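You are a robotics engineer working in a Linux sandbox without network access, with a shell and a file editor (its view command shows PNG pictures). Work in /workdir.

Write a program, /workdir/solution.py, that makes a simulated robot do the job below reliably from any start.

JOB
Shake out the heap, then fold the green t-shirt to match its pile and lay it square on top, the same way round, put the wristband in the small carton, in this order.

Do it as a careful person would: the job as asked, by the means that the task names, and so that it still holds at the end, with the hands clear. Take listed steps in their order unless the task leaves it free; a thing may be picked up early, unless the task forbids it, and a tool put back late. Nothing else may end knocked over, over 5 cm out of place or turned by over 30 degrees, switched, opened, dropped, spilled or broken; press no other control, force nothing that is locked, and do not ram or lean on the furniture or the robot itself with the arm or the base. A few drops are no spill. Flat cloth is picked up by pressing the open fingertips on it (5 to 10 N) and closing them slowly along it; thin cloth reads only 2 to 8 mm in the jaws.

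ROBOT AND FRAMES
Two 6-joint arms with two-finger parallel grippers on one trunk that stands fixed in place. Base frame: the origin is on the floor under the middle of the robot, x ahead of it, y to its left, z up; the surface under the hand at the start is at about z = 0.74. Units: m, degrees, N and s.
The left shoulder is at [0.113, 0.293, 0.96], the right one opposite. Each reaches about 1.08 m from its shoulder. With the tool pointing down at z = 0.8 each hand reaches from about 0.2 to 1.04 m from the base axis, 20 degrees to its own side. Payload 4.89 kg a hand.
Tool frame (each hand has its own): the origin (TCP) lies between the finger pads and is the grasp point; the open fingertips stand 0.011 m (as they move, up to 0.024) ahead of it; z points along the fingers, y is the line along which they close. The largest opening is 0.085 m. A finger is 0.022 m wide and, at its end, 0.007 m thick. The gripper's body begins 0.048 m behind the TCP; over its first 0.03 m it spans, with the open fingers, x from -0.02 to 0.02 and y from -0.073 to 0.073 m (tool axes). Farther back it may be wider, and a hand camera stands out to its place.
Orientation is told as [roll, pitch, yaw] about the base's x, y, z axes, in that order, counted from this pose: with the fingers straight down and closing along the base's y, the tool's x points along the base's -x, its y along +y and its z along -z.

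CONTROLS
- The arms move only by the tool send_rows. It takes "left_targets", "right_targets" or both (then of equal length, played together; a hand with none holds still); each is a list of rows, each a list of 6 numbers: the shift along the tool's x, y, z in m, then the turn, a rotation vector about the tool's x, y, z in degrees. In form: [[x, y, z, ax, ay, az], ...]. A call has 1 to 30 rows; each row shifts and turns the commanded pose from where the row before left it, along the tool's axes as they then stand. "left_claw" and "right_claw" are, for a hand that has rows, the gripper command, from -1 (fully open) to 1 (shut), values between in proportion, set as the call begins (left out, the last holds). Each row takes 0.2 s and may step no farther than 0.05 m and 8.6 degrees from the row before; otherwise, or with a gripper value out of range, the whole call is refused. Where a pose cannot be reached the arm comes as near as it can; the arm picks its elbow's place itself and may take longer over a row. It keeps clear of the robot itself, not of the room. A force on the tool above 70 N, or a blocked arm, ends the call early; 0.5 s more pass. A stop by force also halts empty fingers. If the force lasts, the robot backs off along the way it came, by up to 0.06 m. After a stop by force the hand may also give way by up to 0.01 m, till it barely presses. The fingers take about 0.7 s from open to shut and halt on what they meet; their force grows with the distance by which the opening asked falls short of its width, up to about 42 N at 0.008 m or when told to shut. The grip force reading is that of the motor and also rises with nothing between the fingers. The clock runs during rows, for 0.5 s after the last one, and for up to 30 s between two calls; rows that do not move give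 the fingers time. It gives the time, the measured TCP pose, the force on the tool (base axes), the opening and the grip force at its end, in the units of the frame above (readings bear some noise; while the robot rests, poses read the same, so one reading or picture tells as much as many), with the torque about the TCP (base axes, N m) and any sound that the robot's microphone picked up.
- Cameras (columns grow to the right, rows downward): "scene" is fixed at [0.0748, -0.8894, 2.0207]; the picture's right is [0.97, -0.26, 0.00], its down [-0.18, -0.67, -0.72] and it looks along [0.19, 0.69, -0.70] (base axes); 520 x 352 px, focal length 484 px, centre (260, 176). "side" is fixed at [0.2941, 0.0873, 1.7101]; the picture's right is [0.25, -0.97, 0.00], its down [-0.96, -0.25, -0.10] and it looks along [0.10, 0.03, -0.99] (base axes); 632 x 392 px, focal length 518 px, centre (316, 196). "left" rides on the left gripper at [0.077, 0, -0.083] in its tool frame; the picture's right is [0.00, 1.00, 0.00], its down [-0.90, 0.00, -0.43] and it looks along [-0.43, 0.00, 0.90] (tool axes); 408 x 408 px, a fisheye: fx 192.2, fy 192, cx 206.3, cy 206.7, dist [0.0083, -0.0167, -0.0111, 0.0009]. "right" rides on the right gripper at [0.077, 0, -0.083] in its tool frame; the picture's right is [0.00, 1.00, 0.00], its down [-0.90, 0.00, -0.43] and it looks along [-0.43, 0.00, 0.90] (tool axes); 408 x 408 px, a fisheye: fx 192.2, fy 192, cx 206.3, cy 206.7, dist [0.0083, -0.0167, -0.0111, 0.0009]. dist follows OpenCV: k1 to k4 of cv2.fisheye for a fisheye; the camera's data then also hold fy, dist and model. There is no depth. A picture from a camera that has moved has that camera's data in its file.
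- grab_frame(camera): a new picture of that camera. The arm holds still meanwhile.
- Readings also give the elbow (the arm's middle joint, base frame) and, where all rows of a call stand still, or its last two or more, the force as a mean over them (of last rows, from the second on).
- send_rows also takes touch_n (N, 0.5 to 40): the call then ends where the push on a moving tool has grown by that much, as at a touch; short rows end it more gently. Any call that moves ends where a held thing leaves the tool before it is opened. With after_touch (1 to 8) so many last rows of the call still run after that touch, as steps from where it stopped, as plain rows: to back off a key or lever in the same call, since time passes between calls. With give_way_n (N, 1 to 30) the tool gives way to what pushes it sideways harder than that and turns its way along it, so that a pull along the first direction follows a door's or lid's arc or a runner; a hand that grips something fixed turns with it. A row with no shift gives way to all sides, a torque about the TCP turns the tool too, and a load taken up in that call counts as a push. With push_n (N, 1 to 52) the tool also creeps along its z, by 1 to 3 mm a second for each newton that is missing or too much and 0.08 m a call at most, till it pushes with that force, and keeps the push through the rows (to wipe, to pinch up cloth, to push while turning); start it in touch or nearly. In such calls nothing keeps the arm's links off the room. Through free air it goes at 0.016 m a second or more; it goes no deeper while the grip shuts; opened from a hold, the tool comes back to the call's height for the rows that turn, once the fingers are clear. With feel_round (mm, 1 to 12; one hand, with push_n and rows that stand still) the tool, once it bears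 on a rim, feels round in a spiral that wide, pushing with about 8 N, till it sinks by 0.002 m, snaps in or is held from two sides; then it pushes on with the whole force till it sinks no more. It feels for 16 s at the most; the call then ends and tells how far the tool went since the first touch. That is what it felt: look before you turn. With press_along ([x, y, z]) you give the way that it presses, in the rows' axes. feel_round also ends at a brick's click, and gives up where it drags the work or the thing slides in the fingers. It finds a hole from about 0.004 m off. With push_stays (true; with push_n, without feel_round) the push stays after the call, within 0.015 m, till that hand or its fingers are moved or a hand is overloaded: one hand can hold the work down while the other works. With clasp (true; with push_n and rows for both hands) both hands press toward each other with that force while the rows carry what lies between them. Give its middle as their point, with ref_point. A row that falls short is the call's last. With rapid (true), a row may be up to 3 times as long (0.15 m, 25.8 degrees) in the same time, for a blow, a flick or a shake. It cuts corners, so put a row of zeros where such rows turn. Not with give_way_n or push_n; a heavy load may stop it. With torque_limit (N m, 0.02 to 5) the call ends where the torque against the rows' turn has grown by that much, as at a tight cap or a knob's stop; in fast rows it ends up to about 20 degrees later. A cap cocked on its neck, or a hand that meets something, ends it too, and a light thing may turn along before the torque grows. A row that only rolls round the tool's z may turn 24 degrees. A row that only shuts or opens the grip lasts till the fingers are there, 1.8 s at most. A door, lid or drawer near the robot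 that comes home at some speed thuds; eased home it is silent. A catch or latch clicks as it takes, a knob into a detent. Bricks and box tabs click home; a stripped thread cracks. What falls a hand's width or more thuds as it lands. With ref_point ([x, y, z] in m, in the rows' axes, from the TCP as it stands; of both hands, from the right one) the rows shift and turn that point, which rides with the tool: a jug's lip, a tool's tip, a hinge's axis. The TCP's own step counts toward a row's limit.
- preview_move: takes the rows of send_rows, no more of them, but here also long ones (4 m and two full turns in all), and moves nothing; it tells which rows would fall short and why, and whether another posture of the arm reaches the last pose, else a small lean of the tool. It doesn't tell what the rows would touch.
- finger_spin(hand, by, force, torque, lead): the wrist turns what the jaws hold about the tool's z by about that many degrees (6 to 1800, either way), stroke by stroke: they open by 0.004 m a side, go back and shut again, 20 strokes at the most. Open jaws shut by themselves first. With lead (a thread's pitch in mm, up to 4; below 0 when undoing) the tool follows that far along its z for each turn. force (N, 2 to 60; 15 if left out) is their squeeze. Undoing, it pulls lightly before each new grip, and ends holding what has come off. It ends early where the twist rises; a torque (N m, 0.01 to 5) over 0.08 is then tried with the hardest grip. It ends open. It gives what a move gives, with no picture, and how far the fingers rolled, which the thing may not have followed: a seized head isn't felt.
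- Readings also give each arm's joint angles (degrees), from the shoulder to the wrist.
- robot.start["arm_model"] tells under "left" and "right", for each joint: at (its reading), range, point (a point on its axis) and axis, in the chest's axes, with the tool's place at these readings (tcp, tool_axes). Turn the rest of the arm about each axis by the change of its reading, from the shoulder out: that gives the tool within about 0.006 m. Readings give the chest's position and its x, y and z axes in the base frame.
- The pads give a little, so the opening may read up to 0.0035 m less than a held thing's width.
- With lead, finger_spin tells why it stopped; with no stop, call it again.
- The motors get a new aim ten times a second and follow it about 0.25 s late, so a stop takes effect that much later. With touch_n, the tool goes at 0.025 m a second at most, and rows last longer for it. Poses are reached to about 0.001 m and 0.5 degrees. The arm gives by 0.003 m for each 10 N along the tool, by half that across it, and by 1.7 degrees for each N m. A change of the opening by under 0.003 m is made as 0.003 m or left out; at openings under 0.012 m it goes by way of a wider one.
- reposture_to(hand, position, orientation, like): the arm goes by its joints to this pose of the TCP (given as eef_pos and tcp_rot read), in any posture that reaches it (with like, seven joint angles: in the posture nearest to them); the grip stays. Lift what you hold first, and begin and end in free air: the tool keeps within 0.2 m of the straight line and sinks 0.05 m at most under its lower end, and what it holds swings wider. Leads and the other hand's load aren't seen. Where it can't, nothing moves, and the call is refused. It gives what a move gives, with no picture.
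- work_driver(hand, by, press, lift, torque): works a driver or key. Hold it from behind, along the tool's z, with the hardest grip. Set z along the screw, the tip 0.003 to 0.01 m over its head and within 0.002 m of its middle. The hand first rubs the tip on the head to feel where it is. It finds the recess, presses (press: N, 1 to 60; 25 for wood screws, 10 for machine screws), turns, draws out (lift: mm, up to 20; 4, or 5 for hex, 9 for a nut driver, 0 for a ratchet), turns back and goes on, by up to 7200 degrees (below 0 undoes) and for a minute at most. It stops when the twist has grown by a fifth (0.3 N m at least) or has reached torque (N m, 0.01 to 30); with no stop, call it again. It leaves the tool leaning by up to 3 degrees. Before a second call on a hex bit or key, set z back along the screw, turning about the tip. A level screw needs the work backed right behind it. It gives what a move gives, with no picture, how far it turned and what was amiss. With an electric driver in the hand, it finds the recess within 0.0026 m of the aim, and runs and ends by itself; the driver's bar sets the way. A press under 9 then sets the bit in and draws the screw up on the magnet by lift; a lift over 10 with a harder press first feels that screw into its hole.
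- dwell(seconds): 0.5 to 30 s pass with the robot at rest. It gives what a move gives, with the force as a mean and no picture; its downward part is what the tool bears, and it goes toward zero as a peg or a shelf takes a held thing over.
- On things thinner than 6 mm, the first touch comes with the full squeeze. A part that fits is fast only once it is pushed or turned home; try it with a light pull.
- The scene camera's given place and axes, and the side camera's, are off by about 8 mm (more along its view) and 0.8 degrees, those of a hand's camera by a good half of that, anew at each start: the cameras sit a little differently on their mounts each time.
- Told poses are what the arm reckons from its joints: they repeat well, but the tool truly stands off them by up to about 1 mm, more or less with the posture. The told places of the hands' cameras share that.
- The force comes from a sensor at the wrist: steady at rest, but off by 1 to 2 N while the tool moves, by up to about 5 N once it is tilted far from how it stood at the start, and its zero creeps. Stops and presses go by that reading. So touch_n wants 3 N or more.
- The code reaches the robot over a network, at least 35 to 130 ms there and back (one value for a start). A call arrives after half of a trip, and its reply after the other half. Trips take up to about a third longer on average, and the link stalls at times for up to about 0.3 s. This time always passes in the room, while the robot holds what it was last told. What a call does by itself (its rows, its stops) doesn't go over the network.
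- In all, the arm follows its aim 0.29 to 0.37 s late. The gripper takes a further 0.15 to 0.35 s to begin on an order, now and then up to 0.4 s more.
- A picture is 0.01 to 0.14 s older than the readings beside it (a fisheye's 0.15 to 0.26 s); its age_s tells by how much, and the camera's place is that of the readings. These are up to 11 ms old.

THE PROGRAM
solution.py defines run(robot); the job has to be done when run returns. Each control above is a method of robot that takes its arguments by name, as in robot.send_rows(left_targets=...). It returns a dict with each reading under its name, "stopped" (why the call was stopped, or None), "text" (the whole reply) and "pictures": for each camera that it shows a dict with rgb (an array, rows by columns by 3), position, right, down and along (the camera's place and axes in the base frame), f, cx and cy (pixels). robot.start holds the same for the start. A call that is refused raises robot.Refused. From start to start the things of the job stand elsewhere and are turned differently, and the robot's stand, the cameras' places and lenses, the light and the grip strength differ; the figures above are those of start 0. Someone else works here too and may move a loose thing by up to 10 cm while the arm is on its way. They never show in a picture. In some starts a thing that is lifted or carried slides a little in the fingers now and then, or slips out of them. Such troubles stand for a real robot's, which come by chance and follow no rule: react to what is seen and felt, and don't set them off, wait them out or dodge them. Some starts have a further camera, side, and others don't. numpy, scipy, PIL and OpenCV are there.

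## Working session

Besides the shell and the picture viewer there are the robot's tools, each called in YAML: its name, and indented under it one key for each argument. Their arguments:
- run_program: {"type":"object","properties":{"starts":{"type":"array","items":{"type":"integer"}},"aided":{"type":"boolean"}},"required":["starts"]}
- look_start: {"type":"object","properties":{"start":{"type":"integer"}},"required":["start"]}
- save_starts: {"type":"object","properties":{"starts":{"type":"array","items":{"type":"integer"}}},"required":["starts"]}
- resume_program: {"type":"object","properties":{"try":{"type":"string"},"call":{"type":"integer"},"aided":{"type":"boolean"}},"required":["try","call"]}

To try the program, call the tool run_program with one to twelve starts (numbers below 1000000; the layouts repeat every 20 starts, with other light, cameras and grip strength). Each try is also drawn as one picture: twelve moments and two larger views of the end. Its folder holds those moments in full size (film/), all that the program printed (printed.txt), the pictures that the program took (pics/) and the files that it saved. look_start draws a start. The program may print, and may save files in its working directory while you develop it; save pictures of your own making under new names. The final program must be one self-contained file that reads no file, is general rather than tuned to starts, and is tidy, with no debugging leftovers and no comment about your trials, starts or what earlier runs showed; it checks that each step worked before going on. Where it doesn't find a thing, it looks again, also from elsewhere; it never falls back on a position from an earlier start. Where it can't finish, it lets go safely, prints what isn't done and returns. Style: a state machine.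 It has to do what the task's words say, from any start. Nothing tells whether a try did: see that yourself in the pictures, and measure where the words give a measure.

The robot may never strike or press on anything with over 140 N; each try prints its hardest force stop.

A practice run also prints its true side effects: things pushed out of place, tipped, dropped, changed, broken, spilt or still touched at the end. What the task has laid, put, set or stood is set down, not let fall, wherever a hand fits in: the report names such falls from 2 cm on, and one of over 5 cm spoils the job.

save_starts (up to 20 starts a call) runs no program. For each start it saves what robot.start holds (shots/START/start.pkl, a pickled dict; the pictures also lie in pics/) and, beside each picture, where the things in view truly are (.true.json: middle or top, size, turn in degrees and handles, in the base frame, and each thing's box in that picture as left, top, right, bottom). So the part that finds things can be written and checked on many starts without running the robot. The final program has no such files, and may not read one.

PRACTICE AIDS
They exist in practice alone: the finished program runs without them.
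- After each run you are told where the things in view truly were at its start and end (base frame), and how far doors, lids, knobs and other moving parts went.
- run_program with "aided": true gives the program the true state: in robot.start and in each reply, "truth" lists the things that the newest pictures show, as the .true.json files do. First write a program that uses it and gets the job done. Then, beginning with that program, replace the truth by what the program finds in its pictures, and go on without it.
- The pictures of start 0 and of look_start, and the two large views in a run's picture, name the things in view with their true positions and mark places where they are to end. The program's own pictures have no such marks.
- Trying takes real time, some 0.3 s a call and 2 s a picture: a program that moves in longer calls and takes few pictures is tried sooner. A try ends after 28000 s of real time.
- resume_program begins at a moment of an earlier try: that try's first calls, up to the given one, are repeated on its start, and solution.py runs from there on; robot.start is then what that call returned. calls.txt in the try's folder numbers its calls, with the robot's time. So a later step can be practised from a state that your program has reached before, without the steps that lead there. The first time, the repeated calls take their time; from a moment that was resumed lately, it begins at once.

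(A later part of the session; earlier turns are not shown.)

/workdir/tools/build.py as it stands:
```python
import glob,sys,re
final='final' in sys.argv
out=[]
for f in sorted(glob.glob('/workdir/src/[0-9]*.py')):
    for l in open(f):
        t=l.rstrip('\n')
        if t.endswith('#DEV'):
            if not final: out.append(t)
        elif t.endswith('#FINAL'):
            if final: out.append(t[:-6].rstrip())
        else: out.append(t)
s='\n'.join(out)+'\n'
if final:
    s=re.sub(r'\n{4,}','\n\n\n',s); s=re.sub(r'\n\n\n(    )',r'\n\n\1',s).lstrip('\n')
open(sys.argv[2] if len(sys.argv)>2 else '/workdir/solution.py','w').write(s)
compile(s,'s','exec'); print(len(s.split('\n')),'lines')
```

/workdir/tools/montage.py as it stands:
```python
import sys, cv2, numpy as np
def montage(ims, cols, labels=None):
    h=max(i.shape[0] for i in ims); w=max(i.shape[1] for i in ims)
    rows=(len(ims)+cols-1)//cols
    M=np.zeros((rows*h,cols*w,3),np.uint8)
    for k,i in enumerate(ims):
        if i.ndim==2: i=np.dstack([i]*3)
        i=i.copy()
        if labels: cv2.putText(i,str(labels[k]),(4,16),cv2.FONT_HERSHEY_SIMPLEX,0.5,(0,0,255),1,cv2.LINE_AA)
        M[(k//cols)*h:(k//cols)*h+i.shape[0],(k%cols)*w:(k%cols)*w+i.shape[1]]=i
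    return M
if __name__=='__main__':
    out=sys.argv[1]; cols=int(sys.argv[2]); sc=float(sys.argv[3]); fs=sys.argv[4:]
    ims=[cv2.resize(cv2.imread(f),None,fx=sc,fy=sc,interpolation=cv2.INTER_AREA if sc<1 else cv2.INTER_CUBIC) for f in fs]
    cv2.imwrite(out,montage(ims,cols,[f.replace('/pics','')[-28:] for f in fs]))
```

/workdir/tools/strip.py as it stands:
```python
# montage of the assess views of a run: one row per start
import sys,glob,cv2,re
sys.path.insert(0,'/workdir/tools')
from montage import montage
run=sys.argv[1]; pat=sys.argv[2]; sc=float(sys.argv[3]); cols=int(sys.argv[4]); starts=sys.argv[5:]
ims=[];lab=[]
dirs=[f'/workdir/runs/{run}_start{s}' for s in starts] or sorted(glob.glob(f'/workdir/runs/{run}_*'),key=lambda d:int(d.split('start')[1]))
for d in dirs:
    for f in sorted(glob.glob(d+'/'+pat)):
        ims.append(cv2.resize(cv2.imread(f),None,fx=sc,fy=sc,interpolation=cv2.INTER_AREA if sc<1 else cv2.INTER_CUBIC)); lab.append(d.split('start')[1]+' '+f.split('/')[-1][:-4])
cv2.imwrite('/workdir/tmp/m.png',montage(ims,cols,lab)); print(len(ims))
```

```bash
cd /workdir; cat tmp/t40.py; python tmp/t32.py 038; python tmp/t40.py 038; for d in runs/038_*; do echo "${d: -3} $(grep -E '^== ' $d/log.txt | awk '{printf "%s ", $2}' | sed 's/assess //g')"; done; grep -E "^(beyond|SETBACK)" runs/038*/log.txt | cut -c10-
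```

```text
# pile before / stack after, top-down, from an unaided run's own pictures
import sys,os,glob; sys.path.insert(0,'/workdir/tools')
from mock import *
from montage import montage
globals().update(G)
os.chdir('/workdir/tmp/mock'); ims=[];lab=[]
for run in sys.argv[1:]:
  for d in sorted(glob.glob(f'/workdir/runs/{run}_*'),key=lambda d:int(d.split('start')[1])):
    if "Not done" in open(d+"/printed.txt").read(): continue
    R=sorted(glob.glob(d+'/pics/*_right.png')); R=[r for r in R if '/000_' not in r]
    v0=TopView(load(R[0]),0.781); p=[p for p in sorted(patches(v0.cloth(),0.03),key=lambda p:p.centre[1])][0]
    fr,size=boxed(p.outline); fr=centred(p,fr,np.linspace(-0.08,0.08,17)).frame
    v=TopView(load(R[-1]),0.801); s=min(patches(v.cloth(),0.008),key=lambda p:np.linalg.norm(p.centre-fr.origin))
    placed=lambda q:v.raised(q,v.z-0.125*fr.own(q)[:,1:])
    us,fa=Layout(patches(filled(placed(s.outline)),0)[0],fr).reaches(); ed=np.tile([0.1075,0.122],2)
    pr=fr.own(placed(print_of(v,s)))
    print(d.split('/')[-1],'usual',(1000*(us-ed)).round(),'farthest',(1000*(fa-ed)).round(),'size',(1000*(us[:2]+us[2:])).round(),'print',(1000*pr.mean(0)).round(),'creases',np.sum(fr.own(creases_of(v,s))[:,1]<0.055))
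    a=np.stack(np.meshgrid(np.linspace(0.16,-0.16,300),np.linspace(0.16,-0.16,300)),-1)
    c=load(R[-1]); w=fr.world(a); col,row,_=project(c,np.dstack([w,0.801-0.125*np.clip(a[...,1],-0.12,0.12)]).astype('f4'))
    im=cv2.remap(np.asarray(c['rgb'])[:,:,::-1].copy(),col.astype('f4'),row.astype('f4'),cv2.INTER_CUBIC)
    k=lambda x:int(round(150-x/0.32*300)); cv2.rectangle(im,(k(0.1075),k(0.122)),(k(-0.1075),k(-0.122)),(0,0,255),1)
    ims.append(im); lab.append(d.split('start')[1])
cv2.imwrite('/workdir/tmp/m.png',montage(ims,4,lab))
038_160 lean 5 pile err 1 0 len 0.223 0.238 near [[109, -127], [-96, -117]] neck [8, 116] ctr [4, -21] z 0.798 0.821 0.783 w [['8.0', '6.8']] [['7.2', '6.0']]   958 949 [ 0.008 -0.032] creases 0
038_161 lean 10 pile err 1 -1 len 0.23  0.236 near [[105, -113], [-108, -107]] neck [-3, 120] ctr [0, -14] z 0.798 0.819 0.783 w [['19.9', '19.9']] [['7.3', '7.3']]   954 935 [-0.005 -0.027] creases 0
038_162 lean 5 pile err 1 -1 len 0.221 0.241 near [[98, -121], [-98, -114]] neck [12, 124] ctr [4, -12] z 0.797 0.822 0.78 w [['7.0', '7.0']] [['6.7', '6.7']]   897 950 [-0.003 -0.022] creases 0
038_163 lean 15 pile err 6 -2 len 0.219 0.242 near [[92, -113], [-93, -107]] neck [8, 129] ctr [-5, -8] z 0.798 0.823 0.772 w [['5.9', '6.7']] [['5.9', '6.5']]   1024 947 [ 0.014 -0.025] creases 5
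038_165 lean 25 pile err 4 -1 len 0.214 0.232 near [[96, -122], [-105, -115]] neck [-6, 125] ctr [1, -14] z 0.797 0.827 0.781 w [['8.1', '8.1']] [['7.0', '7.0']]   1067 978 [-0.006 -0.033] creases 46
038_165 lean 25 pile err 4 -1 len 0.228 0.241 near [[101, -109], [-100, -113]] neck [-18, 132] ctr [-4, -13] z 0.798 0.825 0.772 w [['8.1', '7.8']] [['7.0', '6.7']]   1070 978 [-0.004 -0.022] creases 0
038_170 lean 10 pile err 4 -3 len 0.229 0.233 near [[90, -122], [-107, -108]] neck [1, 118] ctr [-6, -13] z 0.797 0.822 0.783 w [['8.4', '7.6']] [['7.6', '7.2']]   1076 949 [ 0.01  -0.031] creases 3
038_173 lean 5 pile err 2 -1 len 0.228 0.232 near [[94, -128], [-94, -113]] neck [7, 122] ctr [0, -15] z 0.797 0.821 0.783 w [['19.9', '19.9']] [['7.2', '6.5']]   1109 1003 [ 0.011 -0.034] creases 0
038_174 lean 5 pile err 2 -1 len 0.226 0.237 near [[98, -125], [-103, -121]] neck [-1, 117] ctr [-3, -15] z 0.797 0.824 0.783 w [['8.4', '7.6']] [['7.6', '7.2']]   897 928 [ 0.01  -0.026] creases 7
038_175 lean 20 pile err 5 -1 len 0.226 0.241 near [[101, -108], [-95, -115]] neck [-14, 129] ctr [0, -8] z 0.797 0.822 0.771 w [['19.9', '19.9']] [['6.5', '6.5']]   905 954 [ 0.   -0.02] creases 4
038_177 lean 25 pile err 4 -1 len 0.24  0.238 near [[99, -126], [-105, -116]] neck [9, 118] ctr [3, -18] z 0.796 0.819 0.783 w [['19.7', '20.4']] [['7.2', '6.7']]   977 937 [ 0.008 -0.033] creases 4
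038_179 lean 5 pile err 6 -2 len 0.238 0.238 near [[98, -119], [-99, -120]] neck [9, 118] ctr [0, -13] z 0.795 0.82 0.783 w [['8.1', '7.0']] [['8.1', '6.7']]   931 956 [-0.002 -0.03 ] creases 0
038_232 lean 10 pile err 3 0 len 0.229 0.24  near [[106, -125], [-108, -119]] neck [9, 107] ctr [4, -18] z 0.794 0.819 0.784 w [['7.1', '6.8']] [['6.8', '6.5']]   992 918 [ 0.003 -0.036] creases 0
038_start160 usual [-4. -6. -9.  3.] farthest [-2.  3. -7.  8.] size [202. 241.] print [  8. -32.] creases 0
038_start161 usual [-1. -4. -4. -3.] farthest [ 5.  2. -1.  3.] size [210. 237.] print [ -5. -26.] creases 0
038_start162 usual [ 4.  2. -9.  0.] farthest [13. 11. -8.  2.] size [210. 246.] print [ -3. -21.] creases 0
038_start163 usual [-7.  2. -4.  3.] farthest [-5. 10. -2.  6.] size [204. 249.] print [ 14. -24.] creases 6
038_start165 usual [-13.   5.  -1.   4.] farthest [-6.  9.  6.  6.] size [201. 254.] print [ -5. -22.] creases 0
038_start170 usual [-12.  -4.  -2.  -0.] farthest [-9.  4.  6.  5.] size [201. 239.] print [ 10. -31.] creases 0
038_start173 usual [-6.  0. -9. -1.] farthest [-2.  9. -7.  9.] size [200. 243.] print [ 12. -33.] creases 0
038_start174 usual [-0. -4.  2.  5.] farthest [5. 7. 2. 8.] size [217. 244.] print [ 10. -26.] creases 1
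038_start175 usual [-7.  1. -8.  0.] farthest [-0.  6. -6.  2.] size [200. 245.] print [  0. -20.] creases 5
038_start177 usual [ 1. -6. -9. -0.] farthest [ 9.  4. -4.  4.] size [207. 237.] print [  8. -34.] creases 5
038_start179 usual [-3. -9. -3. -0.] farthest [ 6.  1. -2.  3.] size [209. 235.] print [ -2. -30.] creases 0
038_start232 usual [  5. -11.  -6.  -0.] farthest [13. -9. -3.  7.] size [214. 233.] print [  3. -36.] creases 0
160 survey calibrate shake pull_apart shake pull_apart spread fold_side fold_side fold_hem stack inspect take_band put_band 
161 survey calibrate shake pull_apart shake pull_apart spread fold_side fold_side fold_hem stack inspect take_band put_band 
162 survey calibrate shake pull_apart spread shake pull_apart spread fold_side fold_side fold_hem stack inspect take_band put_band 
163 survey calibrate shake shake pull_apart shake pull_apart shake pull_apart shake pull_apart spread shake pull_apart shake pull_apart shake pull_apart shake pull_apart shake pull_apart shake pull_apart spread tug fold_side fold_side fold_hem stack inspect take_band put_band 
165 survey calibrate shake pull_apart shake pull_apart spread fold_side fold_side fold_hem stack inspect unstack shake pull_apart shake pull_apart shake pull_apart shake pull_apart shake pull_apart spread fold_side fold_side fold_hem stack inspect take_band put_band 
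170 survey calibrate shake pull_apart shake pull_apart shake pull_apart shake pull_apart shake pull_apart shake pull_apart shake pull_apart shake pull_apart shake pull_apart shake pull_apart shake pull_apart shake pull_apart spread fold_side fold_side fold_hem stack inspect take_band put_band 
173 survey calibrate shake pull_apart shake pull_apart spread tug fold_side fold_side fold_hem stack inspect take_band put_band 
174 survey calibrate shake shake pull_apart spread fold_side fold_side fold_hem stack inspect take_band put_band 
175 survey calibrate shake shake pull_apart shake pull_apart shake pull_apart shake pull_apart shake pull_apart spread tug spread fold_side fold_side fold_hem stack inspect take_band put_band 
177 survey calibrate shake pull_apart shake pull_apart shake pull_apart shake pull_apart spread tug spread fold_side fold_side fold_hem stack inspect take_band put_band 
179 survey calibrate shake shake pull_apart shake pull_apart shake shake pull_apart shake pull_apart spread tug spread fold_side fold_side fold_hem stack inspect take_band put_band 
232 survey calibrate shake shake pull_apart shake pull_apart shake pull_apart spread fold_side fold_side fold_hem stack inspect take_band put_band 
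start160/log.txt:beyond l f r n [-0.     0.009 -0.006  0.012] sticks [0.002 0.01  0.002 0.004] print 958 949 [ 0.008 -0.032] creases 0
start161/log.txt:beyond l f r n [0.007 0.006 0.002 0.007] sticks [0.006 0.006 0.003 0.006] print 954 935 [-0.005 -0.027] creases 0
start162/log.txt:beyond l f r n [ 0.014  0.014 -0.006  0.009] sticks [0.008 0.01  0.001 0.003] print 897 950 [-0.003 -0.022] creases 0
start163/log.txt:SETBACK stopped in row 1 (right hand): the held thing left the tool; the commanded pose is now the measured one
start163/log.txt:beyond l f r n [-0.002  0.01   0.     0.008] sticks [0.004 0.007 0.002 0.003] print 1024 947 [ 0.014 -0.025] creases 5
start165/log.txt:beyond l f r n [ 0.002  0.006 -0.003  0.007] sticks [0.014 0.004 0.002 0.009] print 1067 978 [-0.006 -0.033] creases 46
start165/log.txt:beyond l f r n [-0.004  0.013  0.006  0.01 ] sticks [0.007 0.004 0.007 0.001] print 1070 978 [-0.004 -0.022] creases 0
start170/log.txt:beyond l f r n [-0.009  0.005  0.006  0.006] sticks [0.002 0.008 0.008 0.004] print 1076 949 [ 0.01  -0.031] creases 3
start173/log.txt:beyond l f r n [-0.003  0.011 -0.003  0.014] sticks [0.003 0.01  0.003 0.01 ] print 1109 1003 [ 0.011 -0.034] creases 0
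start174/log.txt:beyond l f r n [0.004 0.007 0.002 0.01 ] sticks [0.005 0.008 0.001 0.003] print 897 928 [ 0.01  -0.026] creases 7
start175/log.txt:beyond l f r n [ 0.002  0.011 -0.004  0.006] sticks [0.007 0.006 0.002 0.002] print 905 954 [ 0.   -0.02] creases 4
start177/log.txt:beyond l f r n [ 0.011  0.008 -0.004  0.007] sticks [0.009 0.011 0.004 0.004] print 977 937 [ 0.008 -0.033] creases 4
start179/log.txt:beyond l f r n [ 0.007  0.007 -0.001  0.008] sticks [0.007 0.011 0.002 0.003] print 931 956 [-0.002 -0.03 ] creases 0
start232/log.txt:SETBACK the cloth was missed
start232/log.txt:beyond l f r n [ 0.015 -0.003 -0.001  0.011] sticks [0.008 0.003 0.003 0.006] print 992 918 [ 0.003 -0.036] creases 0
```

View /workdir/tmp/m.png

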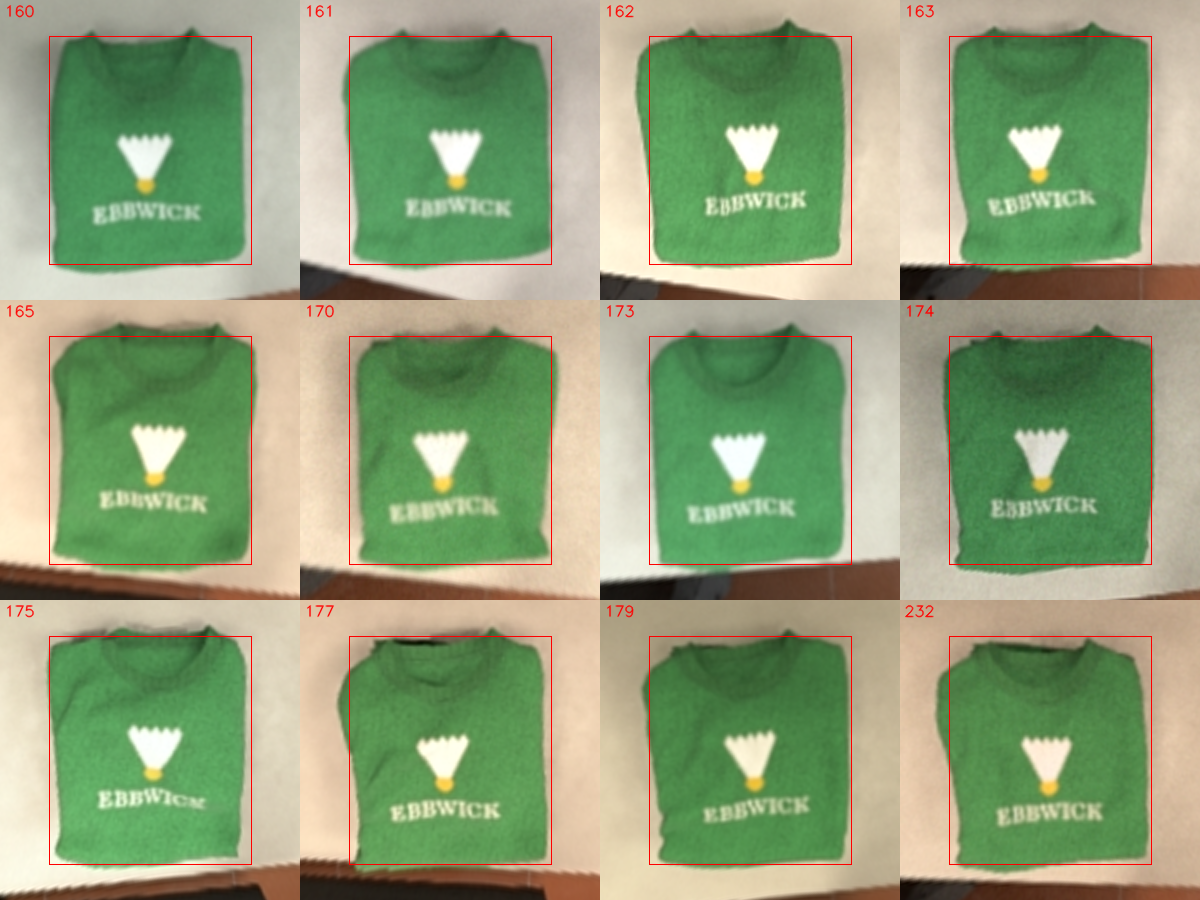

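```bash
cd /workdir; python tools/strip.py 038 'v*a.png' 0.5 6 170 163; grep -E "^(assess|line)" runs/038_start170/log.txt | cut -c1-140; echo; grep -E "^(assess|line|flat)" runs/038_start163/log.txt | cut -c1-140
```

```text
29
assess area 0.029 costs [0.44 0.91 0.9 ] 3.12 [ 0.4   -0.069] 40 face_up False
line 0.417
assess area 0.101 costs [0.66 1.   0.18] 3.16 [ 0.765 -0.172] 155 face_up True
line 0.497
assess area 0.102 costs [0.61 0.56 0.48] 2.87 [ 0.511 -0.123] 21 face_up False
line 0.464
assess area 0.115 costs [0.66 0.49 0.68] 3.14 [ 0.606 -0.317] 68 face_up False
line 0.496
assess area 0.103 costs [0.36 0.18 0.47] 1.73 [ 0.566 -0.233] 46 face_up True
line 0.449
assess area 0.110 costs [0.61 0.99 0.71] 3.53 [ 0.565 -0.27 ] 49 face_up True
line 0.481
assess area 0.101 costs [0.55 0.97 0.62] 3.25 [ 0.767 -0.289] 171 face_up True
line 0.47
assess area 0.099 costs [0.42 0.97 1.  ] 3.22 [ 0.684 -0.311] 60 face_up False
line 0.494
assess area 0.133 costs [0.6  0.51 0.43] 2.75 [0.564 0.141] -61 face_up True
line 0.47
assess area 0.117 costs [0.39 0.96 0.7 ] 2.81 [ 0.761 -0.248] 176 face_up False
line 0.535
assess area 0.111 costs [0.24 0.34 0.25] 1.32 [0.527 0.072] -42 face_up True
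line 0.472
assess area 0.130 costs [0.49 1.   0.45] 2.94 [ 0.772 -0.293] 172 face_up False
line 0.533
assess area 0.103 costs [0.39 0.37 0.36] 1.91 [0.558 0.072] -44 face_up False
assess area 0.170 costs [0.38 0.35 0.38] 1.86 [ 0.281 -0.077] 2 face_up False

assess area 0.029 costs [0.77 0.64 1.  ] 3.95 [ 0.47  -0.153] 63 face_up False
assess area 0.030 costs [0.67 0.65 1.  ] 3.67 [ 0.497 -0.126] 82 face_up False
line 0.453
assess area 0.075 costs [0.64 0.59 0.27] 2.78 [ 0.578 -0.04 ] -14 face_up False
line 0.439
assess area 0.090 costs [0.4  0.95 0.79] 2.93 [ 0.677 -0.359] 103 face_up False
line 0.477
assess area 0.112 costs [0.62 0.75 0.89] 3.51 [0.601 0.107] -53 face_up False
line 0.52
assess area 0.098 costs [0.29 0.24 0.6 ] 1.72 [ 0.582 -0.26 ] 41 face_up False
assess area 0.153 costs [0.75 1.   0.11] 3.37 [ 0.317 -0.014] -19 face_up True
line 0.482
assess area 0.093 costs [0.44 1.   0.5 ] 2.81 [ 0.768 -0.246] 172 face_up False
line 0.49
assess area 0.098 costs [0.54 0.76 1.  ] 3.38 [0.771 0.101] 185 face_up True
line 0.457
assess area 0.116 costs [0.49 0.97 0.84] 3.29 [ 0.764 -0.275] 177 face_up False
line 0.534
assess area 0.104 costs [0.31 0.32 0.27] 1.53 [0.564 0.042] -42 face_up True
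line 0.477
assess area 0.133 costs [0.53 0.65 0.35] 2.6 [ 0.807 -0.099] 182 face_up True
line 0.521
assess area 0.100 costs [0.48 0.58 0.29] 2.32 [0.571 0.036] -40 face_up False
assess area 0.166 costs [0.48 0.47 0.64] 2.55 [ 0.28  -0.101] 3 face_up False
flat? 3 [0.176 0.159 0.167 0.164 0.159 0.176] -0.0 [1.48 0.69]
assess area 0.168 costs [0.44 0.41 0.61] 2.35 [ 0.321 -0.095] 2 face_up False
flat? 2 [0.175 0.16  0.167 0.165 0.16  0.174] 0.006 [1.53 0.8 ]
```

View /workdir/tmp/m.png

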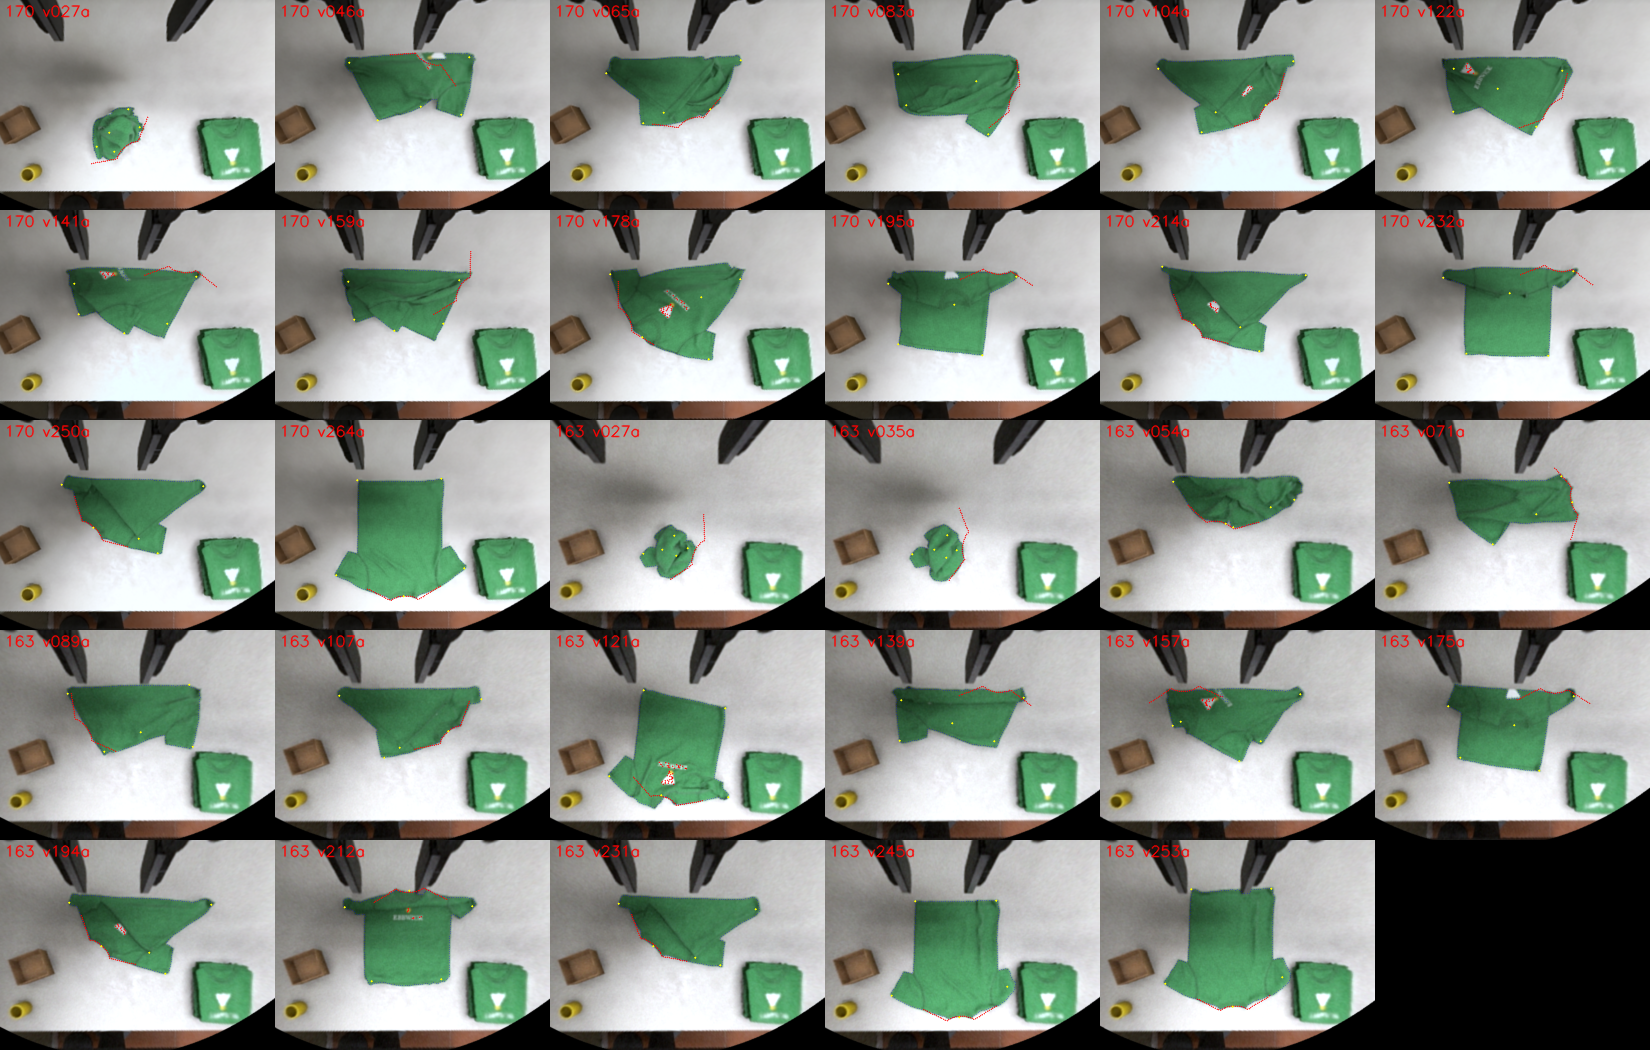

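```bash
cd /workdir
rm -rf tmp/src_039; cp -r src tmp/src_039; python tools/build.py final; grep -n -i -E "DEV|say\(|truth|pickle|open\(|time\." solution.py; awk 'length>120{print FILENAME": "FNR": "length}' solution.py; python -m pyflakes solution.py 2>/dev/null; python - <<'E'
import ast,re,collections
s=open('/workdir/solution.py').read(); t=ast.parse(s)
names=collections.Counter(re.findall(r'[A-Za-z_]\w*',s))
defs=[n.name for n in ast.walk(t) if isinstance(n,(ast.FunctionDef,ast.ClassDef))]+[n.id for n in ast.walk(t) if isinstance(n,ast.Name) and isinstance(n.ctx,ast.Store)]+[n.attr for n in ast.walk(t) if isinstance(n,ast.Attribute) and isinstance(n.ctx,ast.Store)]
print('once:',sorted({d for d in defs if names[d]<2}))
# local variables stored but never loaded
for f in ast.walk(t):
    if isinstance(f,ast.FunctionDef):
        st={n.id for n in ast.walk(f) if isinstance(n,ast.Name) and isinstance(n.ctx,ast.Store)}; ld={n.id for n in ast.walk(f) if isinstance(n,ast.Name) and isinstance(n.ctx,ast.Load)}
        if st-ld-{'_'}: print(f.name,st-ld)
E
sed -n 1,55p solution.py
```

```text
1326 lines
once: []
"""Shakes out a heaped t-shirt, folds it, lays it on its pile and then puts the wristband in the carton.

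The t-shirt is shaken and drawn out until it lies on its face, spread by its shoulders, smoothed, folded at
both sides and across, and turned onto the pile so that its collar and print come up. All places come from
the hands' cameras. Job is the state machine; a step that fails lets go and has the table looked at anew.
"""
from collections import Counter
from contextlib import suppress

import cv2
import numpy as np
from scipy import ndimage
from scipy.spatial.transform import Rotation

HANDS = ("left", "right")
SIDE = {"left": 1.0, "right": -1.0}
AHEAD = {"left": 0.0, "right": 0.0}         # the hands' yaws, the jaws closing sideways
INWARD = {"left": -90.0, "right": 90.0}     # the jaws closing lengthwise, the cameras on the outside
UP = np.array([0.0, 0.0, 1.0])
TOOL_DOWN = np.diag([-1.0, 1.0, -1.0])
MAX_OPENING = 0.085
TIP = 0.023                 # fingertips ahead of the TCP, jaws half shut or more
OPEN_TIP, SHUT_TIP = 0.011, 0.0245
CAMERA_OUT = 0.077          # a hand's camera stands out this far along the tool's x
GIVE = 0.0003               # the arm's give along the tool, m per N
PINCH = 0.045               # the opening from which an edge of cloth is pinched
TRUST = 0.3                 # the share by which a reading at rest corrects the pose that the rows add up to
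TAUT = 2.0                  # the pull at which cloth counts as taut, N
FAST = 0.085                # the length of a row through free air
TABLE_DEPTH = 0.80
SHELF_DEPTH, SHELF_HEIGHT = 0.25, 0.56      # the shelf on the far wall, over the table
FREE_BEHIND = 0.24          # free room behind the robot's middle
THING_HEIGHT = 0.05         # of the wristband and of the carton
LEAST_PILE = 0.04           # the height of two folded t-shirts
ROUNDING = 1.04             # how much larger the pile is than its top, which the camera sees
TUG = 0.035                 # how far a t-shirt is drawn by its hem to smooth it
WIDER = 0.016               # the creases lie this far outside the pile's top, as the cloth narrows when it is carried
TAPER = 2.0                 # the sides are folded in further toward the hem, which so stays hidden, degrees
FOLD_ALLOWANCE = (0.018, -0.008), (0.026, 0.008)    # what a crease takes up, at the sleeve and at the hem
ARC = (0.12, 0.4, 0.0), (0.4, 0.8, 0.3), (0.65, 0.7, 0.7), (0.9, 0.25, 1.0), (1.0, 0.0, 1.0)    # way, rise, lean
HEM_SHORT = 0.05            # the hem is laid this far short of the shoulders
HEM_SPAN, FOLD_SPAN = 0.13, 0.15                    # the hands' distance on the hem and on the last fold
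FOLD_PINCH = dict(opening=PINCH, inset=0.015, height=0.0055, lean=20, least=0.0055)     # takes all layers
FOLD_HELD = 0.019           # how far within the last fold the pads hold it
SETTLING = 0.004, 1.5       # a t-shirt that is let go shifts to the right and turns clockwise by this much
PRINT = (0.0, -0.03)        # the middle of the print on a folded t-shirt
PATIENCE = {"assess": 70, "shake": 28, "pull_apart": 28, "spread": 28, "tug": 28, "fold_side": 16}     # else 8
STEPS = ("shaking out the heap", "folding the t-shirt", "laying it on its pile", "putting the wristband in the carton")


# ------------------------------------------------------------------ geometry

def unit(v):
    v = np.asarray(v, float)
    return v / (np.linalg.norm(v) + 1e-12)
```

run_program:
  starts: [180,181,182,183,184,185,186,187,188,189,190,191]

```text
start 180: the program ran to its end; ended at 251 s after 140 calls; force stops 0; side effects: none; picture: runs/039_start180/film.png
truly, at the start (base frame, m): green t-shirt middle [0.455, -0.018, 0.777], its own corners (two of the hem, then the upper outer ends) [[0.443, 0.05, 0.742], [0.473, 0.005, 0.742], [0.465, -0.129, 0.741], [0.392, -0.004, 0.745]], the middle of its top edge [0.448, -0.052, 0.797], 16% lying open; wristband middle [0.353, 0.311, 0.765], turned -90.0 degrees; band carton top [0.466, 0.366, 0.744], turned -90.0 degrees; small carton middle [0.466, 0.366, 0.765], turned -90.0 degrees
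truly, at the end (base frame, m): green t-shirt middle [0.426, -0.453, 0.795], its own corners (two of the hem, then the upper outer ends) [[0.503, -0.395, 0.785], [0.512, -0.528, 0.792], [0.466, -0.419, 0.796], [0.487, -0.485, 0.802]], the middle of its top edge [0.561, -0.496, 0.782], 30% lying open; wristband middle [0.466, 0.368, 0.769], turned -89.0 degrees; band carton top [0.466, 0.366, 0.744], turned -90.0 degrees; folded green t-shirt middle [0.444, -0.455, 0.771], turned -98.0 degrees; folded green t-shirt middle [0.454, -0.459, 0.75], turned -101.0 degrees
Done.

start 181: the program ran to its end; ended at 250 s after 148 calls; force stops 0; side effects: none; picture: runs/039_start181/film.png
truly, at the start (base frame, m): green t-shirt middle [0.455, -0.018, 0.777], its own corners (two of the hem, then the upper outer ends) [[0.443, 0.05, 0.742], [0.473, 0.005, 0.742], [0.465, -0.129, 0.741], [0.392, -0.004, 0.745]], the middle of its top edge [0.448, -0.052, 0.797], 16% lying open; wristband middle [0.364, 0.278, 0.765], turned -113.0 degrees; band carton top [0.516, 0.341, 0.744], turned -110.0 degrees; small carton middle [0.516, 0.341, 0.765], turned -110.0 degrees
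truly, at the end (base frame, m): green t-shirt middle [0.412, -0.433, 0.797], its own corners (two of the hem, then the upper outer ends) [[0.466, -0.374, 0.786], [0.495, -0.454, 0.795], [0.45, -0.435, 0.786], [0.487, -0.432, 0.806]], the middle of its top edge [0.549, -0.412, 0.78], 29% lying open; wristband middle [0.517, 0.343, 0.769], turned -132.0 degrees; band carton top [0.516, 0.341, 0.744], turned -110.0 degrees; folded green t-shirt middle [0.425, -0.43, 0.771], turned -75.0 degrees; folded green t-shirt middle [0.435, -0.417, 0.75], turned -78.0 degrees
Done.

start 182: the program ran to its end; ended at 239 s after 141 calls; force stops 0; side effects: none; picture: runs/039_start182/film.png
truly, at the start (base frame, m): green t-shirt middle [0.505, -0.018, 0.777], its own corners (two of the hem, then the upper outer ends) [[0.493, 0.05, 0.742], [0.523, 0.005, 0.742], [0.515, -0.129, 0.741], [0.442, -0.004, 0.745]], the middle of its top edge [0.498, -0.052, 0.797], 16% lying open; wristband middle [0.443, 0.319, 0.765], turned -102.0 degrees; band carton top [0.557, 0.323, 0.744], turned -104.0 degrees; small carton middle [0.557, 0.323, 0.765], turned -104.0 degrees
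truly, at the end (base frame, m): green t-shirt middle [0.463, -0.449, 0.796], its own corners (two of the hem, then the upper outer ends) [[0.526, -0.374, 0.788], [0.548, -0.468, 0.796], [0.513, -0.419, 0.796], [0.536, -0.471, 0.804]], the middle of its top edge [0.602, -0.44, 0.78], 30% lying open; wristband middle [0.558, 0.326, 0.769], turned -118.0 degrees; band carton top [0.556, 0.323, 0.744], turned -104.0 degrees; folded green t-shirt middle [0.474, -0.447, 0.771], turned -81.0 degrees; folded green t-shirt middle [0.486, -0.435, 0.75], turned -83.0 degrees
Done.

start 183: the program ran to its end; ended at 1163 s after 618 calls; force stops 0; side effects: none; picture: runs/039_start183/film.png
truly, at the start (base frame, m): green t-shirt middle [0.475, -0.042, 0.777], its own corners (two of the hem, then the upper outer ends) [[0.487, -0.11, 0.742], [0.457, -0.065, 0.742], [0.465, 0.069, 0.741], [0.538, -0.056, 0.745]], the middle of its top edge [0.482, -0.008, 0.797], 16% lying open; wristband middle [0.331, 0.339, 0.765], turned -94.0 degrees; band carton top [0.493, 0.296, 0.744], turned -70.0 degrees; small carton middle [0.493, 0.296, 0.765], turned -70.0 degrees
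truly, at the end (base frame, m): green t-shirt middle [0.383, -0.43, 0.794], its own corners (two of the hem, then the upper outer ends) [[0.456, -0.395, 0.789], [0.478, -0.486, 0.786], [0.444, -0.406, 0.795], [0.424, -0.435, 0.803]], the middle of its top edge [0.519, -0.432, 0.775], 31% lying open; wristband middle [0.495, 0.297, 0.769], turned -74.0 degrees; band carton top [0.493, 0.296, 0.744], turned -70.0 degrees; folded green t-shirt middle [0.392, -0.433, 0.771], turned -90.0 degrees; folded green t-shirt middle [0.401, -0.43, 0.75], turned -93.0 degrees
inspect: the t-shirt does not lie neatly on the pile and is done again
Done.

start 184: the program ran to its end; ended at 237 s after 140 calls; force stops 0; side effects: none; picture: runs/039_start184/film.png
truly, at the start (base frame, m): green t-shirt middle [0.455, -0.018, 0.777], its own corners (two of the hem, then the upper outer ends) [[0.443, 0.05, 0.742], [0.473, 0.005, 0.742], [0.465, -0.129, 0.741], [0.392, -0.004, 0.745]], the middle of its top edge [0.448, -0.052, 0.797], 16% lying open; wristband middle [0.363, 0.336, 0.765], turned -88.0 degrees; band carton top [0.49, 0.327, 0.744], turned -83.0 degrees; small carton middle [0.49, 0.327, 0.765], turned -83.0 degrees
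truly, at the end (base frame, m): green t-shirt middle [0.393, -0.446, 0.795], its own corners (two of the hem, then the upper outer ends) [[0.464, -0.381, 0.787], [0.484, -0.497, 0.783], [0.436, -0.405, 0.798], [0.458, -0.467, 0.795]], the middle of its top edge [0.531, -0.441, 0.775], 29% lying open; wristband middle [0.491, 0.329, 0.769], turned -80.0 degrees; band carton top [0.49, 0.327, 0.744], turned -83.0 degrees; folded green t-shirt middle [0.402, -0.443, 0.771], turned -90.0 degrees; folded green t-shirt middle [0.411, -0.44, 0.75], turned -93.0 degrees
Done.

start 185: the program ran to its end; ended at 200 s after 122 calls; force stops 0; side effects: none; picture: runs/039_start185/film.png
truly, at the start (base frame, m): green t-shirt middle [0.405, -0.018, 0.777], its own corners (two of the hem, then the upper outer ends) [[0.393, 0.05, 0.742], [0.423, 0.005, 0.742], [0.415, -0.129, 0.741], [0.342, -0.004, 0.745]], the middle of its top edge [0.398, -0.052, 0.797], 16% lying open; wristband middle [0.314, 0.281, 0.765], turned -94.0 degrees; band carton top [0.472, 0.359, 0.744], turned -110.0 degrees; small carton middle [0.472, 0.359, 0.765], turned -110.0 degrees
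truly, at the end (base frame, m): green t-shirt middle [0.351, -0.445, 0.795], its own corners (two of the hem, then the upper outer ends) [[0.439, -0.386, 0.79], [0.437, -0.498, 0.787], [0.394, -0.416, 0.794], [0.397, -0.455, 0.796]], the middle of its top edge [0.484, -0.416, 0.779], 31% lying open; wristband middle [0.473, 0.361, 0.769], turned -114.0 degrees; band carton top [0.472, 0.359, 0.744], turned -110.0 degrees; folded green t-shirt middle [0.363, -0.447, 0.771], turned -83.0 degrees; folded green t-shirt middle [0.375, -0.437, 0.75], turned -86.0 degrees
Done.

start 186: the program ran to its end; ended at 549 s after 299 calls; force stops 0; side effects: none; picture: runs/039_start186/film.png
truly, at the start (base frame, m): green t-shirt middle [0.456, -0.04, 0.775], its own corners (two of the hem, then the upper outer ends) [[0.537, -0.045, 0.742], [0.461, -0.063, 0.741], [0.439, 0.058, 0.741], [0.517, -0.113, 0.743]], the middle of its top edge [0.365, 0.013, 0.741], 17% lying open; wristband middle [0.317, 0.339, 0.765], turned -106.0 degrees; band carton top [0.454, 0.364, 0.744], turned -90.0 degrees; small carton middle [0.454, 0.364, 0.765], turned -90.0 degrees
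truly, at the end (base frame, m): green t-shirt middle [0.395, -0.452, 0.796], its own corners (two of the hem, then the upper outer ends) [[0.464, -0.345, 0.789], [0.486, -0.53, 0.786], [0.441, -0.417, 0.794], [0.443, -0.456, 0.8]], the middle of its top edge [0.525, -0.441, 0.783], 32% lying open; wristband middle [0.455, 0.367, 0.769], turned -108.0 degrees; band carton top [0.454, 0.364, 0.744], turned -90.0 degrees; folded green t-shirt middle [0.411, -0.452, 0.771], turned -83.0 degrees; folded green t-shirt middle [0.423, -0.443, 0.75], turned -86.0 degrees
Done.

start 187: the program ran to its end; ended at 548 s after 294 calls; force stops 0; side effects: none; picture: runs/039_start187/film.png
truly, at the start (base frame, m): green t-shirt middle [0.474, -0.02, 0.775], its own corners (two of the hem, then the upper outer ends) [[0.393, -0.015, 0.742], [0.469, 0.003, 0.741], [0.491, -0.118, 0.741], [0.413, 0.053, 0.743]], the middle of its top edge [0.565, -0.073, 0.741], 17% lying open; wristband middle [0.341, 0.287, 0.765], turned -93.0 degrees; band carton top [0.465, 0.31, 0.744], turned -95.0 degrees; small carton middle [0.465, 0.31, 0.765], turned -95.0 degrees
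truly, at the end (base frame, m): green t-shirt middle [0.424, -0.427, 0.796], its own corners (two of the hem, then the upper outer ends) [[0.469, -0.327, 0.792], [0.511, -0.443, 0.798], [0.475, -0.379, 0.796], [0.431, -0.372, 0.793]], the middle of its top edge [0.541, -0.367, 0.787], 31% lying open; wristband middle [0.464, 0.309, 0.769], turned -97.0 degrees; band carton top [0.465, 0.31, 0.744], turned -95.0 degrees; folded green t-shirt middle [0.436, -0.425, 0.771], turned -64.0 degrees; folded green t-shirt middle [0.443, -0.417, 0.75], turned -67.0 degrees
inspect: the t-shirt does not lie neatly on the pile and is done again
Done.

start 188: the program ran to its end; ended at 207 s after 121 calls; force stops 0; side effects: none; picture: runs/039_start188/film.png
truly, at the start (base frame, m): green t-shirt middle [0.455, -0.018, 0.777], its own corners (two of the hem, then the upper outer ends) [[0.443, 0.05, 0.742], [0.473, 0.005, 0.742], [0.465, -0.129, 0.741], [0.392, -0.004, 0.745]], the middle of its top edge [0.448, -0.052, 0.797], 16% lying open; wristband middle [0.342, 0.277, 0.765], turned -105.0 degrees; band carton top [0.484, 0.363, 0.744], turned -71.0 degrees; small carton middle [0.484, 0.363, 0.765], turned -71.0 degrees
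truly, at the end (base frame, m): green t-shirt middle [0.39, -0.454, 0.795], its own corners (two of the hem, then the upper outer ends) [[0.492, -0.406, 0.788], [0.466, -0.507, 0.785], [0.442, -0.455, 0.792], [0.413, -0.472, 0.796]], the middle of its top edge [0.526, -0.444, 0.779], 30% lying open; wristband middle [0.486, 0.367, 0.769], turned -88.0 degrees; band carton top [0.484, 0.363, 0.744], turned -71.0 degrees; folded green t-shirt middle [0.402, -0.455, 0.771], turned -94.0 degrees; folded green t-shirt middle [0.412, -0.455, 0.75], turned -96.0 degrees
Done.

start 189: the program ran to its end; ended at 311 s after 173 calls; force stops 0; side effects: none; picture: runs/039_start189/film.png
truly, at the start (base frame, m): green t-shirt middle [0.474, -0.02, 0.775], its own corners (two of the hem, then the upper outer ends) [[0.393, -0.015, 0.742], [0.469, 0.003, 0.741], [0.491, -0.118, 0.741], [0.413, 0.053, 0.743]], the middle of its top edge [0.565, -0.073, 0.741], 17% lying open; wristband middle [0.358, 0.327, 0.765], turned -85.0 degrees; band carton top [0.456, 0.303, 0.744], turned -86.0 degrees; small carton middle [0.456, 0.303, 0.765], turned -86.0 degrees
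truly, at the end (base frame, m): green t-shirt middle [0.413, -0.433, 0.796], its own corners (two of the hem, then the upper outer ends) [[0.483, -0.398, 0.798], [0.497, -0.503, 0.786], [0.456, -0.471, 0.794], [0.476, -0.432, 0.799]], the middle of its top edge [0.545, -0.473, 0.779], 30% lying open; wristband middle [0.457, 0.304, 0.769], turned -80.0 degrees; band carton top [0.456, 0.303, 0.744], turned -86.0 degrees; folded green t-shirt middle [0.426, -0.437, 0.771], turned -102.0 degrees; folded green t-shirt middle [0.435, -0.44, 0.75], turned -105.0 degrees
Done.

start 190: the program ran to its end; ended at 258 s after 151 calls; force stops 0; side effects: none; picture: runs/039_start190/film.png
truly, at the start (base frame, m): green t-shirt middle [0.474, -0.02, 0.775], its own corners (two of the hem, then the upper outer ends) [[0.393, -0.015, 0.742], [0.469, 0.003, 0.741], [0.491, -0.118, 0.741], [0.413, 0.053, 0.743]], the middle of its top edge [0.565, -0.073, 0.741], 17% lying open; wristband middle [0.32, 0.301, 0.765], turned -91.0 degrees; band carton top [0.501, 0.356, 0.744], turned -61.0 degrees; small carton middle [0.501, 0.356, 0.765], turned -61.0 degrees
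truly, at the end (base frame, m): green t-shirt middle [0.397, -0.458, 0.796], its own corners (two of the hem, then the upper outer ends) [[0.471, -0.412, 0.793], [0.493, -0.497, 0.785], [0.45, -0.423, 0.797], [0.457, -0.459, 0.801]], the middle of its top edge [0.531, -0.44, 0.779], 29% lying open; wristband middle [0.501, 0.356, 0.769], turned -68.0 degrees; band carton top [0.501, 0.356, 0.744], turned -61.0 degrees; folded green t-shirt middle [0.411, -0.461, 0.771], turned -83.0 degrees; folded green t-shirt middle [0.423, -0.452, 0.75], turned -86.0 degrees
take_band: the wristband was missed
Done.

start 191: the program ran to its end; ended at 392 s after 213 calls; force stops 0; side effects: none; picture: runs/039_start191/film.png
truly, at the start (base frame, m): green t-shirt middle [0.456, -0.04, 0.775], its own corners (two of the hem, then the upper outer ends) [[0.537, -0.045, 0.742], [0.461, -0.063, 0.741], [0.439, 0.058, 0.741], [0.517, -0.113, 0.743]], the middle of its top edge [0.365, 0.013, 0.741], 17% lying open; wristband middle [0.339, 0.307, 0.765], turned -69.0 degrees; band carton top [0.515, 0.293, 0.744], turned -86.0 degrees; small carton middle [0.515, 0.293, 0.765], turned -86.0 degrees
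truly, at the end (base frame, m): green t-shirt middle [0.391, -0.449, 0.795], its own corners (two of the hem, then the upper outer ends) [[0.483, -0.413, 0.787], [0.468, -0.499, 0.789], [0.455, -0.451, 0.796], [0.414, -0.415, 0.804]], the middle of its top edge [0.516, -0.448, 0.783], 29% lying open; wristband middle [0.515, 0.296, 0.769], turned -67.0 degrees; band carton top [0.515, 0.293, 0.744], turned -86.0 degrees; folded green t-shirt middle [0.404, -0.451, 0.771], turned -91.0 degrees; folded green t-shirt middle [0.413, -0.449, 0.75], turned -94.0 degrees
Done.
```

```bash
cd /workdir; python tmp/t40.py 039; cat runs/039_start183/printed.txt | head; cat tmp/t41.py
```

```text
039_start180 usual [-7. -3. -2.  3.] farthest [ 4.  5.  3. 10.] size [206. 244.] print [ -9. -30.] creases 15
039_start181 usual [-8. -0. -8. -1.] farthest [-7.  7. -1.  3.] size [199. 243.] print [  8. -27.] creases 0
039_start182 usual [-6.  4.  0. -0.] farthest [-2. 11.  5.  3.] size [209. 248.] print [  2. -27.] creases 0
039_start183 usual [ 0.  1. -3. -7.] farthest [10.  6. -0. -2.] size [212. 237.] print [ -8. -22.] creases 0
039_start184 usual [-8.  2. -4. -2.] farthest [-2. 11. -2.  4.] size [203. 244.] print [ -4. -27.] creases 0
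039_start185 usual [ 4. -5. -8. -4.] farthest [12.  7. -7. -1.] size [211. 235.] print [  2. -29.] creases 11
039_start186 usual [ 9. -6. -2.  1.] farthest [15. -0.  1.  8.] size [222. 239.] print [ -1. -22.] creases 0
039_start187 usual [ 2. -2. -2. -1.] farthest [10.  2. -2.  3.] size [215. 241.] print [  4. -16.] creases 0
039_start188 usual [-12.  -6.  -2.  -3.] farthest [-2.  3.  1.  0.] size [201. 235.] print [  6. -26.] creases 0
039_start189 usual [2. 2. 1. 4.] farthest [ 9. 11.  6.  9.] size [218. 251.] print [ -0. -30.] creases 0
039_start190 usual [-0. -3. -9.  1.] farthest [ 8.  9. -5.  6.] size [206. 242.] print [ -5. -27.] creases 0
039_start191 usual [-0. -5. -6.  4.] farthest [ 7.  3. -3.  5.] size [209. 242.] print [  9. -28.] creases 0
inspect: the t-shirt does not lie neatly on the pile and is done again
Done.
# all hand pictures of a try, top-down
import sys,os,glob; sys.path.insert(0,'/workdir/tools')
from mock import *
from montage import montage
globals().update(G)
d=glob.glob('/workdir/runs/'+sys.argv[1])[0]; ims=[];lab=[]
T=[l.split()[1] for l in open(d+'/calls.txt') if 'grab_frame' in l]
P=[f for f in sorted(glob.glob(d+'/pics/*.png')) if '/000_' not in f]
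lo,hi=(float(sys.argv[2]),float(sys.argv[3])) if len(sys.argv)>3 else (0,1e9)
skip=sys.argv[4] if len(sys.argv)>4 else 'zzz'
for t,f in zip(T,P):
    if not lo<=float(t)<=hi or skip in f: continue
    c=load(f); v=TopView(c,0.745); im=np.clip(v.colour[:,:,::-1]*200,0,255).astype('u1')
    u=int(np.clip(to_cell(np.array(c['position'][:2]))[0],160,600)); ims.append(cv2.resize(im[140:490,u-160:u+160],None,fx=0.62,fy=0.62,interpolation=cv2.INTER_AREA)); lab.append(t+f.split('_')[-1][0])
cv2.imwrite('/workdir/tmp/'+(sys.argv[5] if len(sys.argv)>5 else 'm.png'),montage(ims,7,lab))
```

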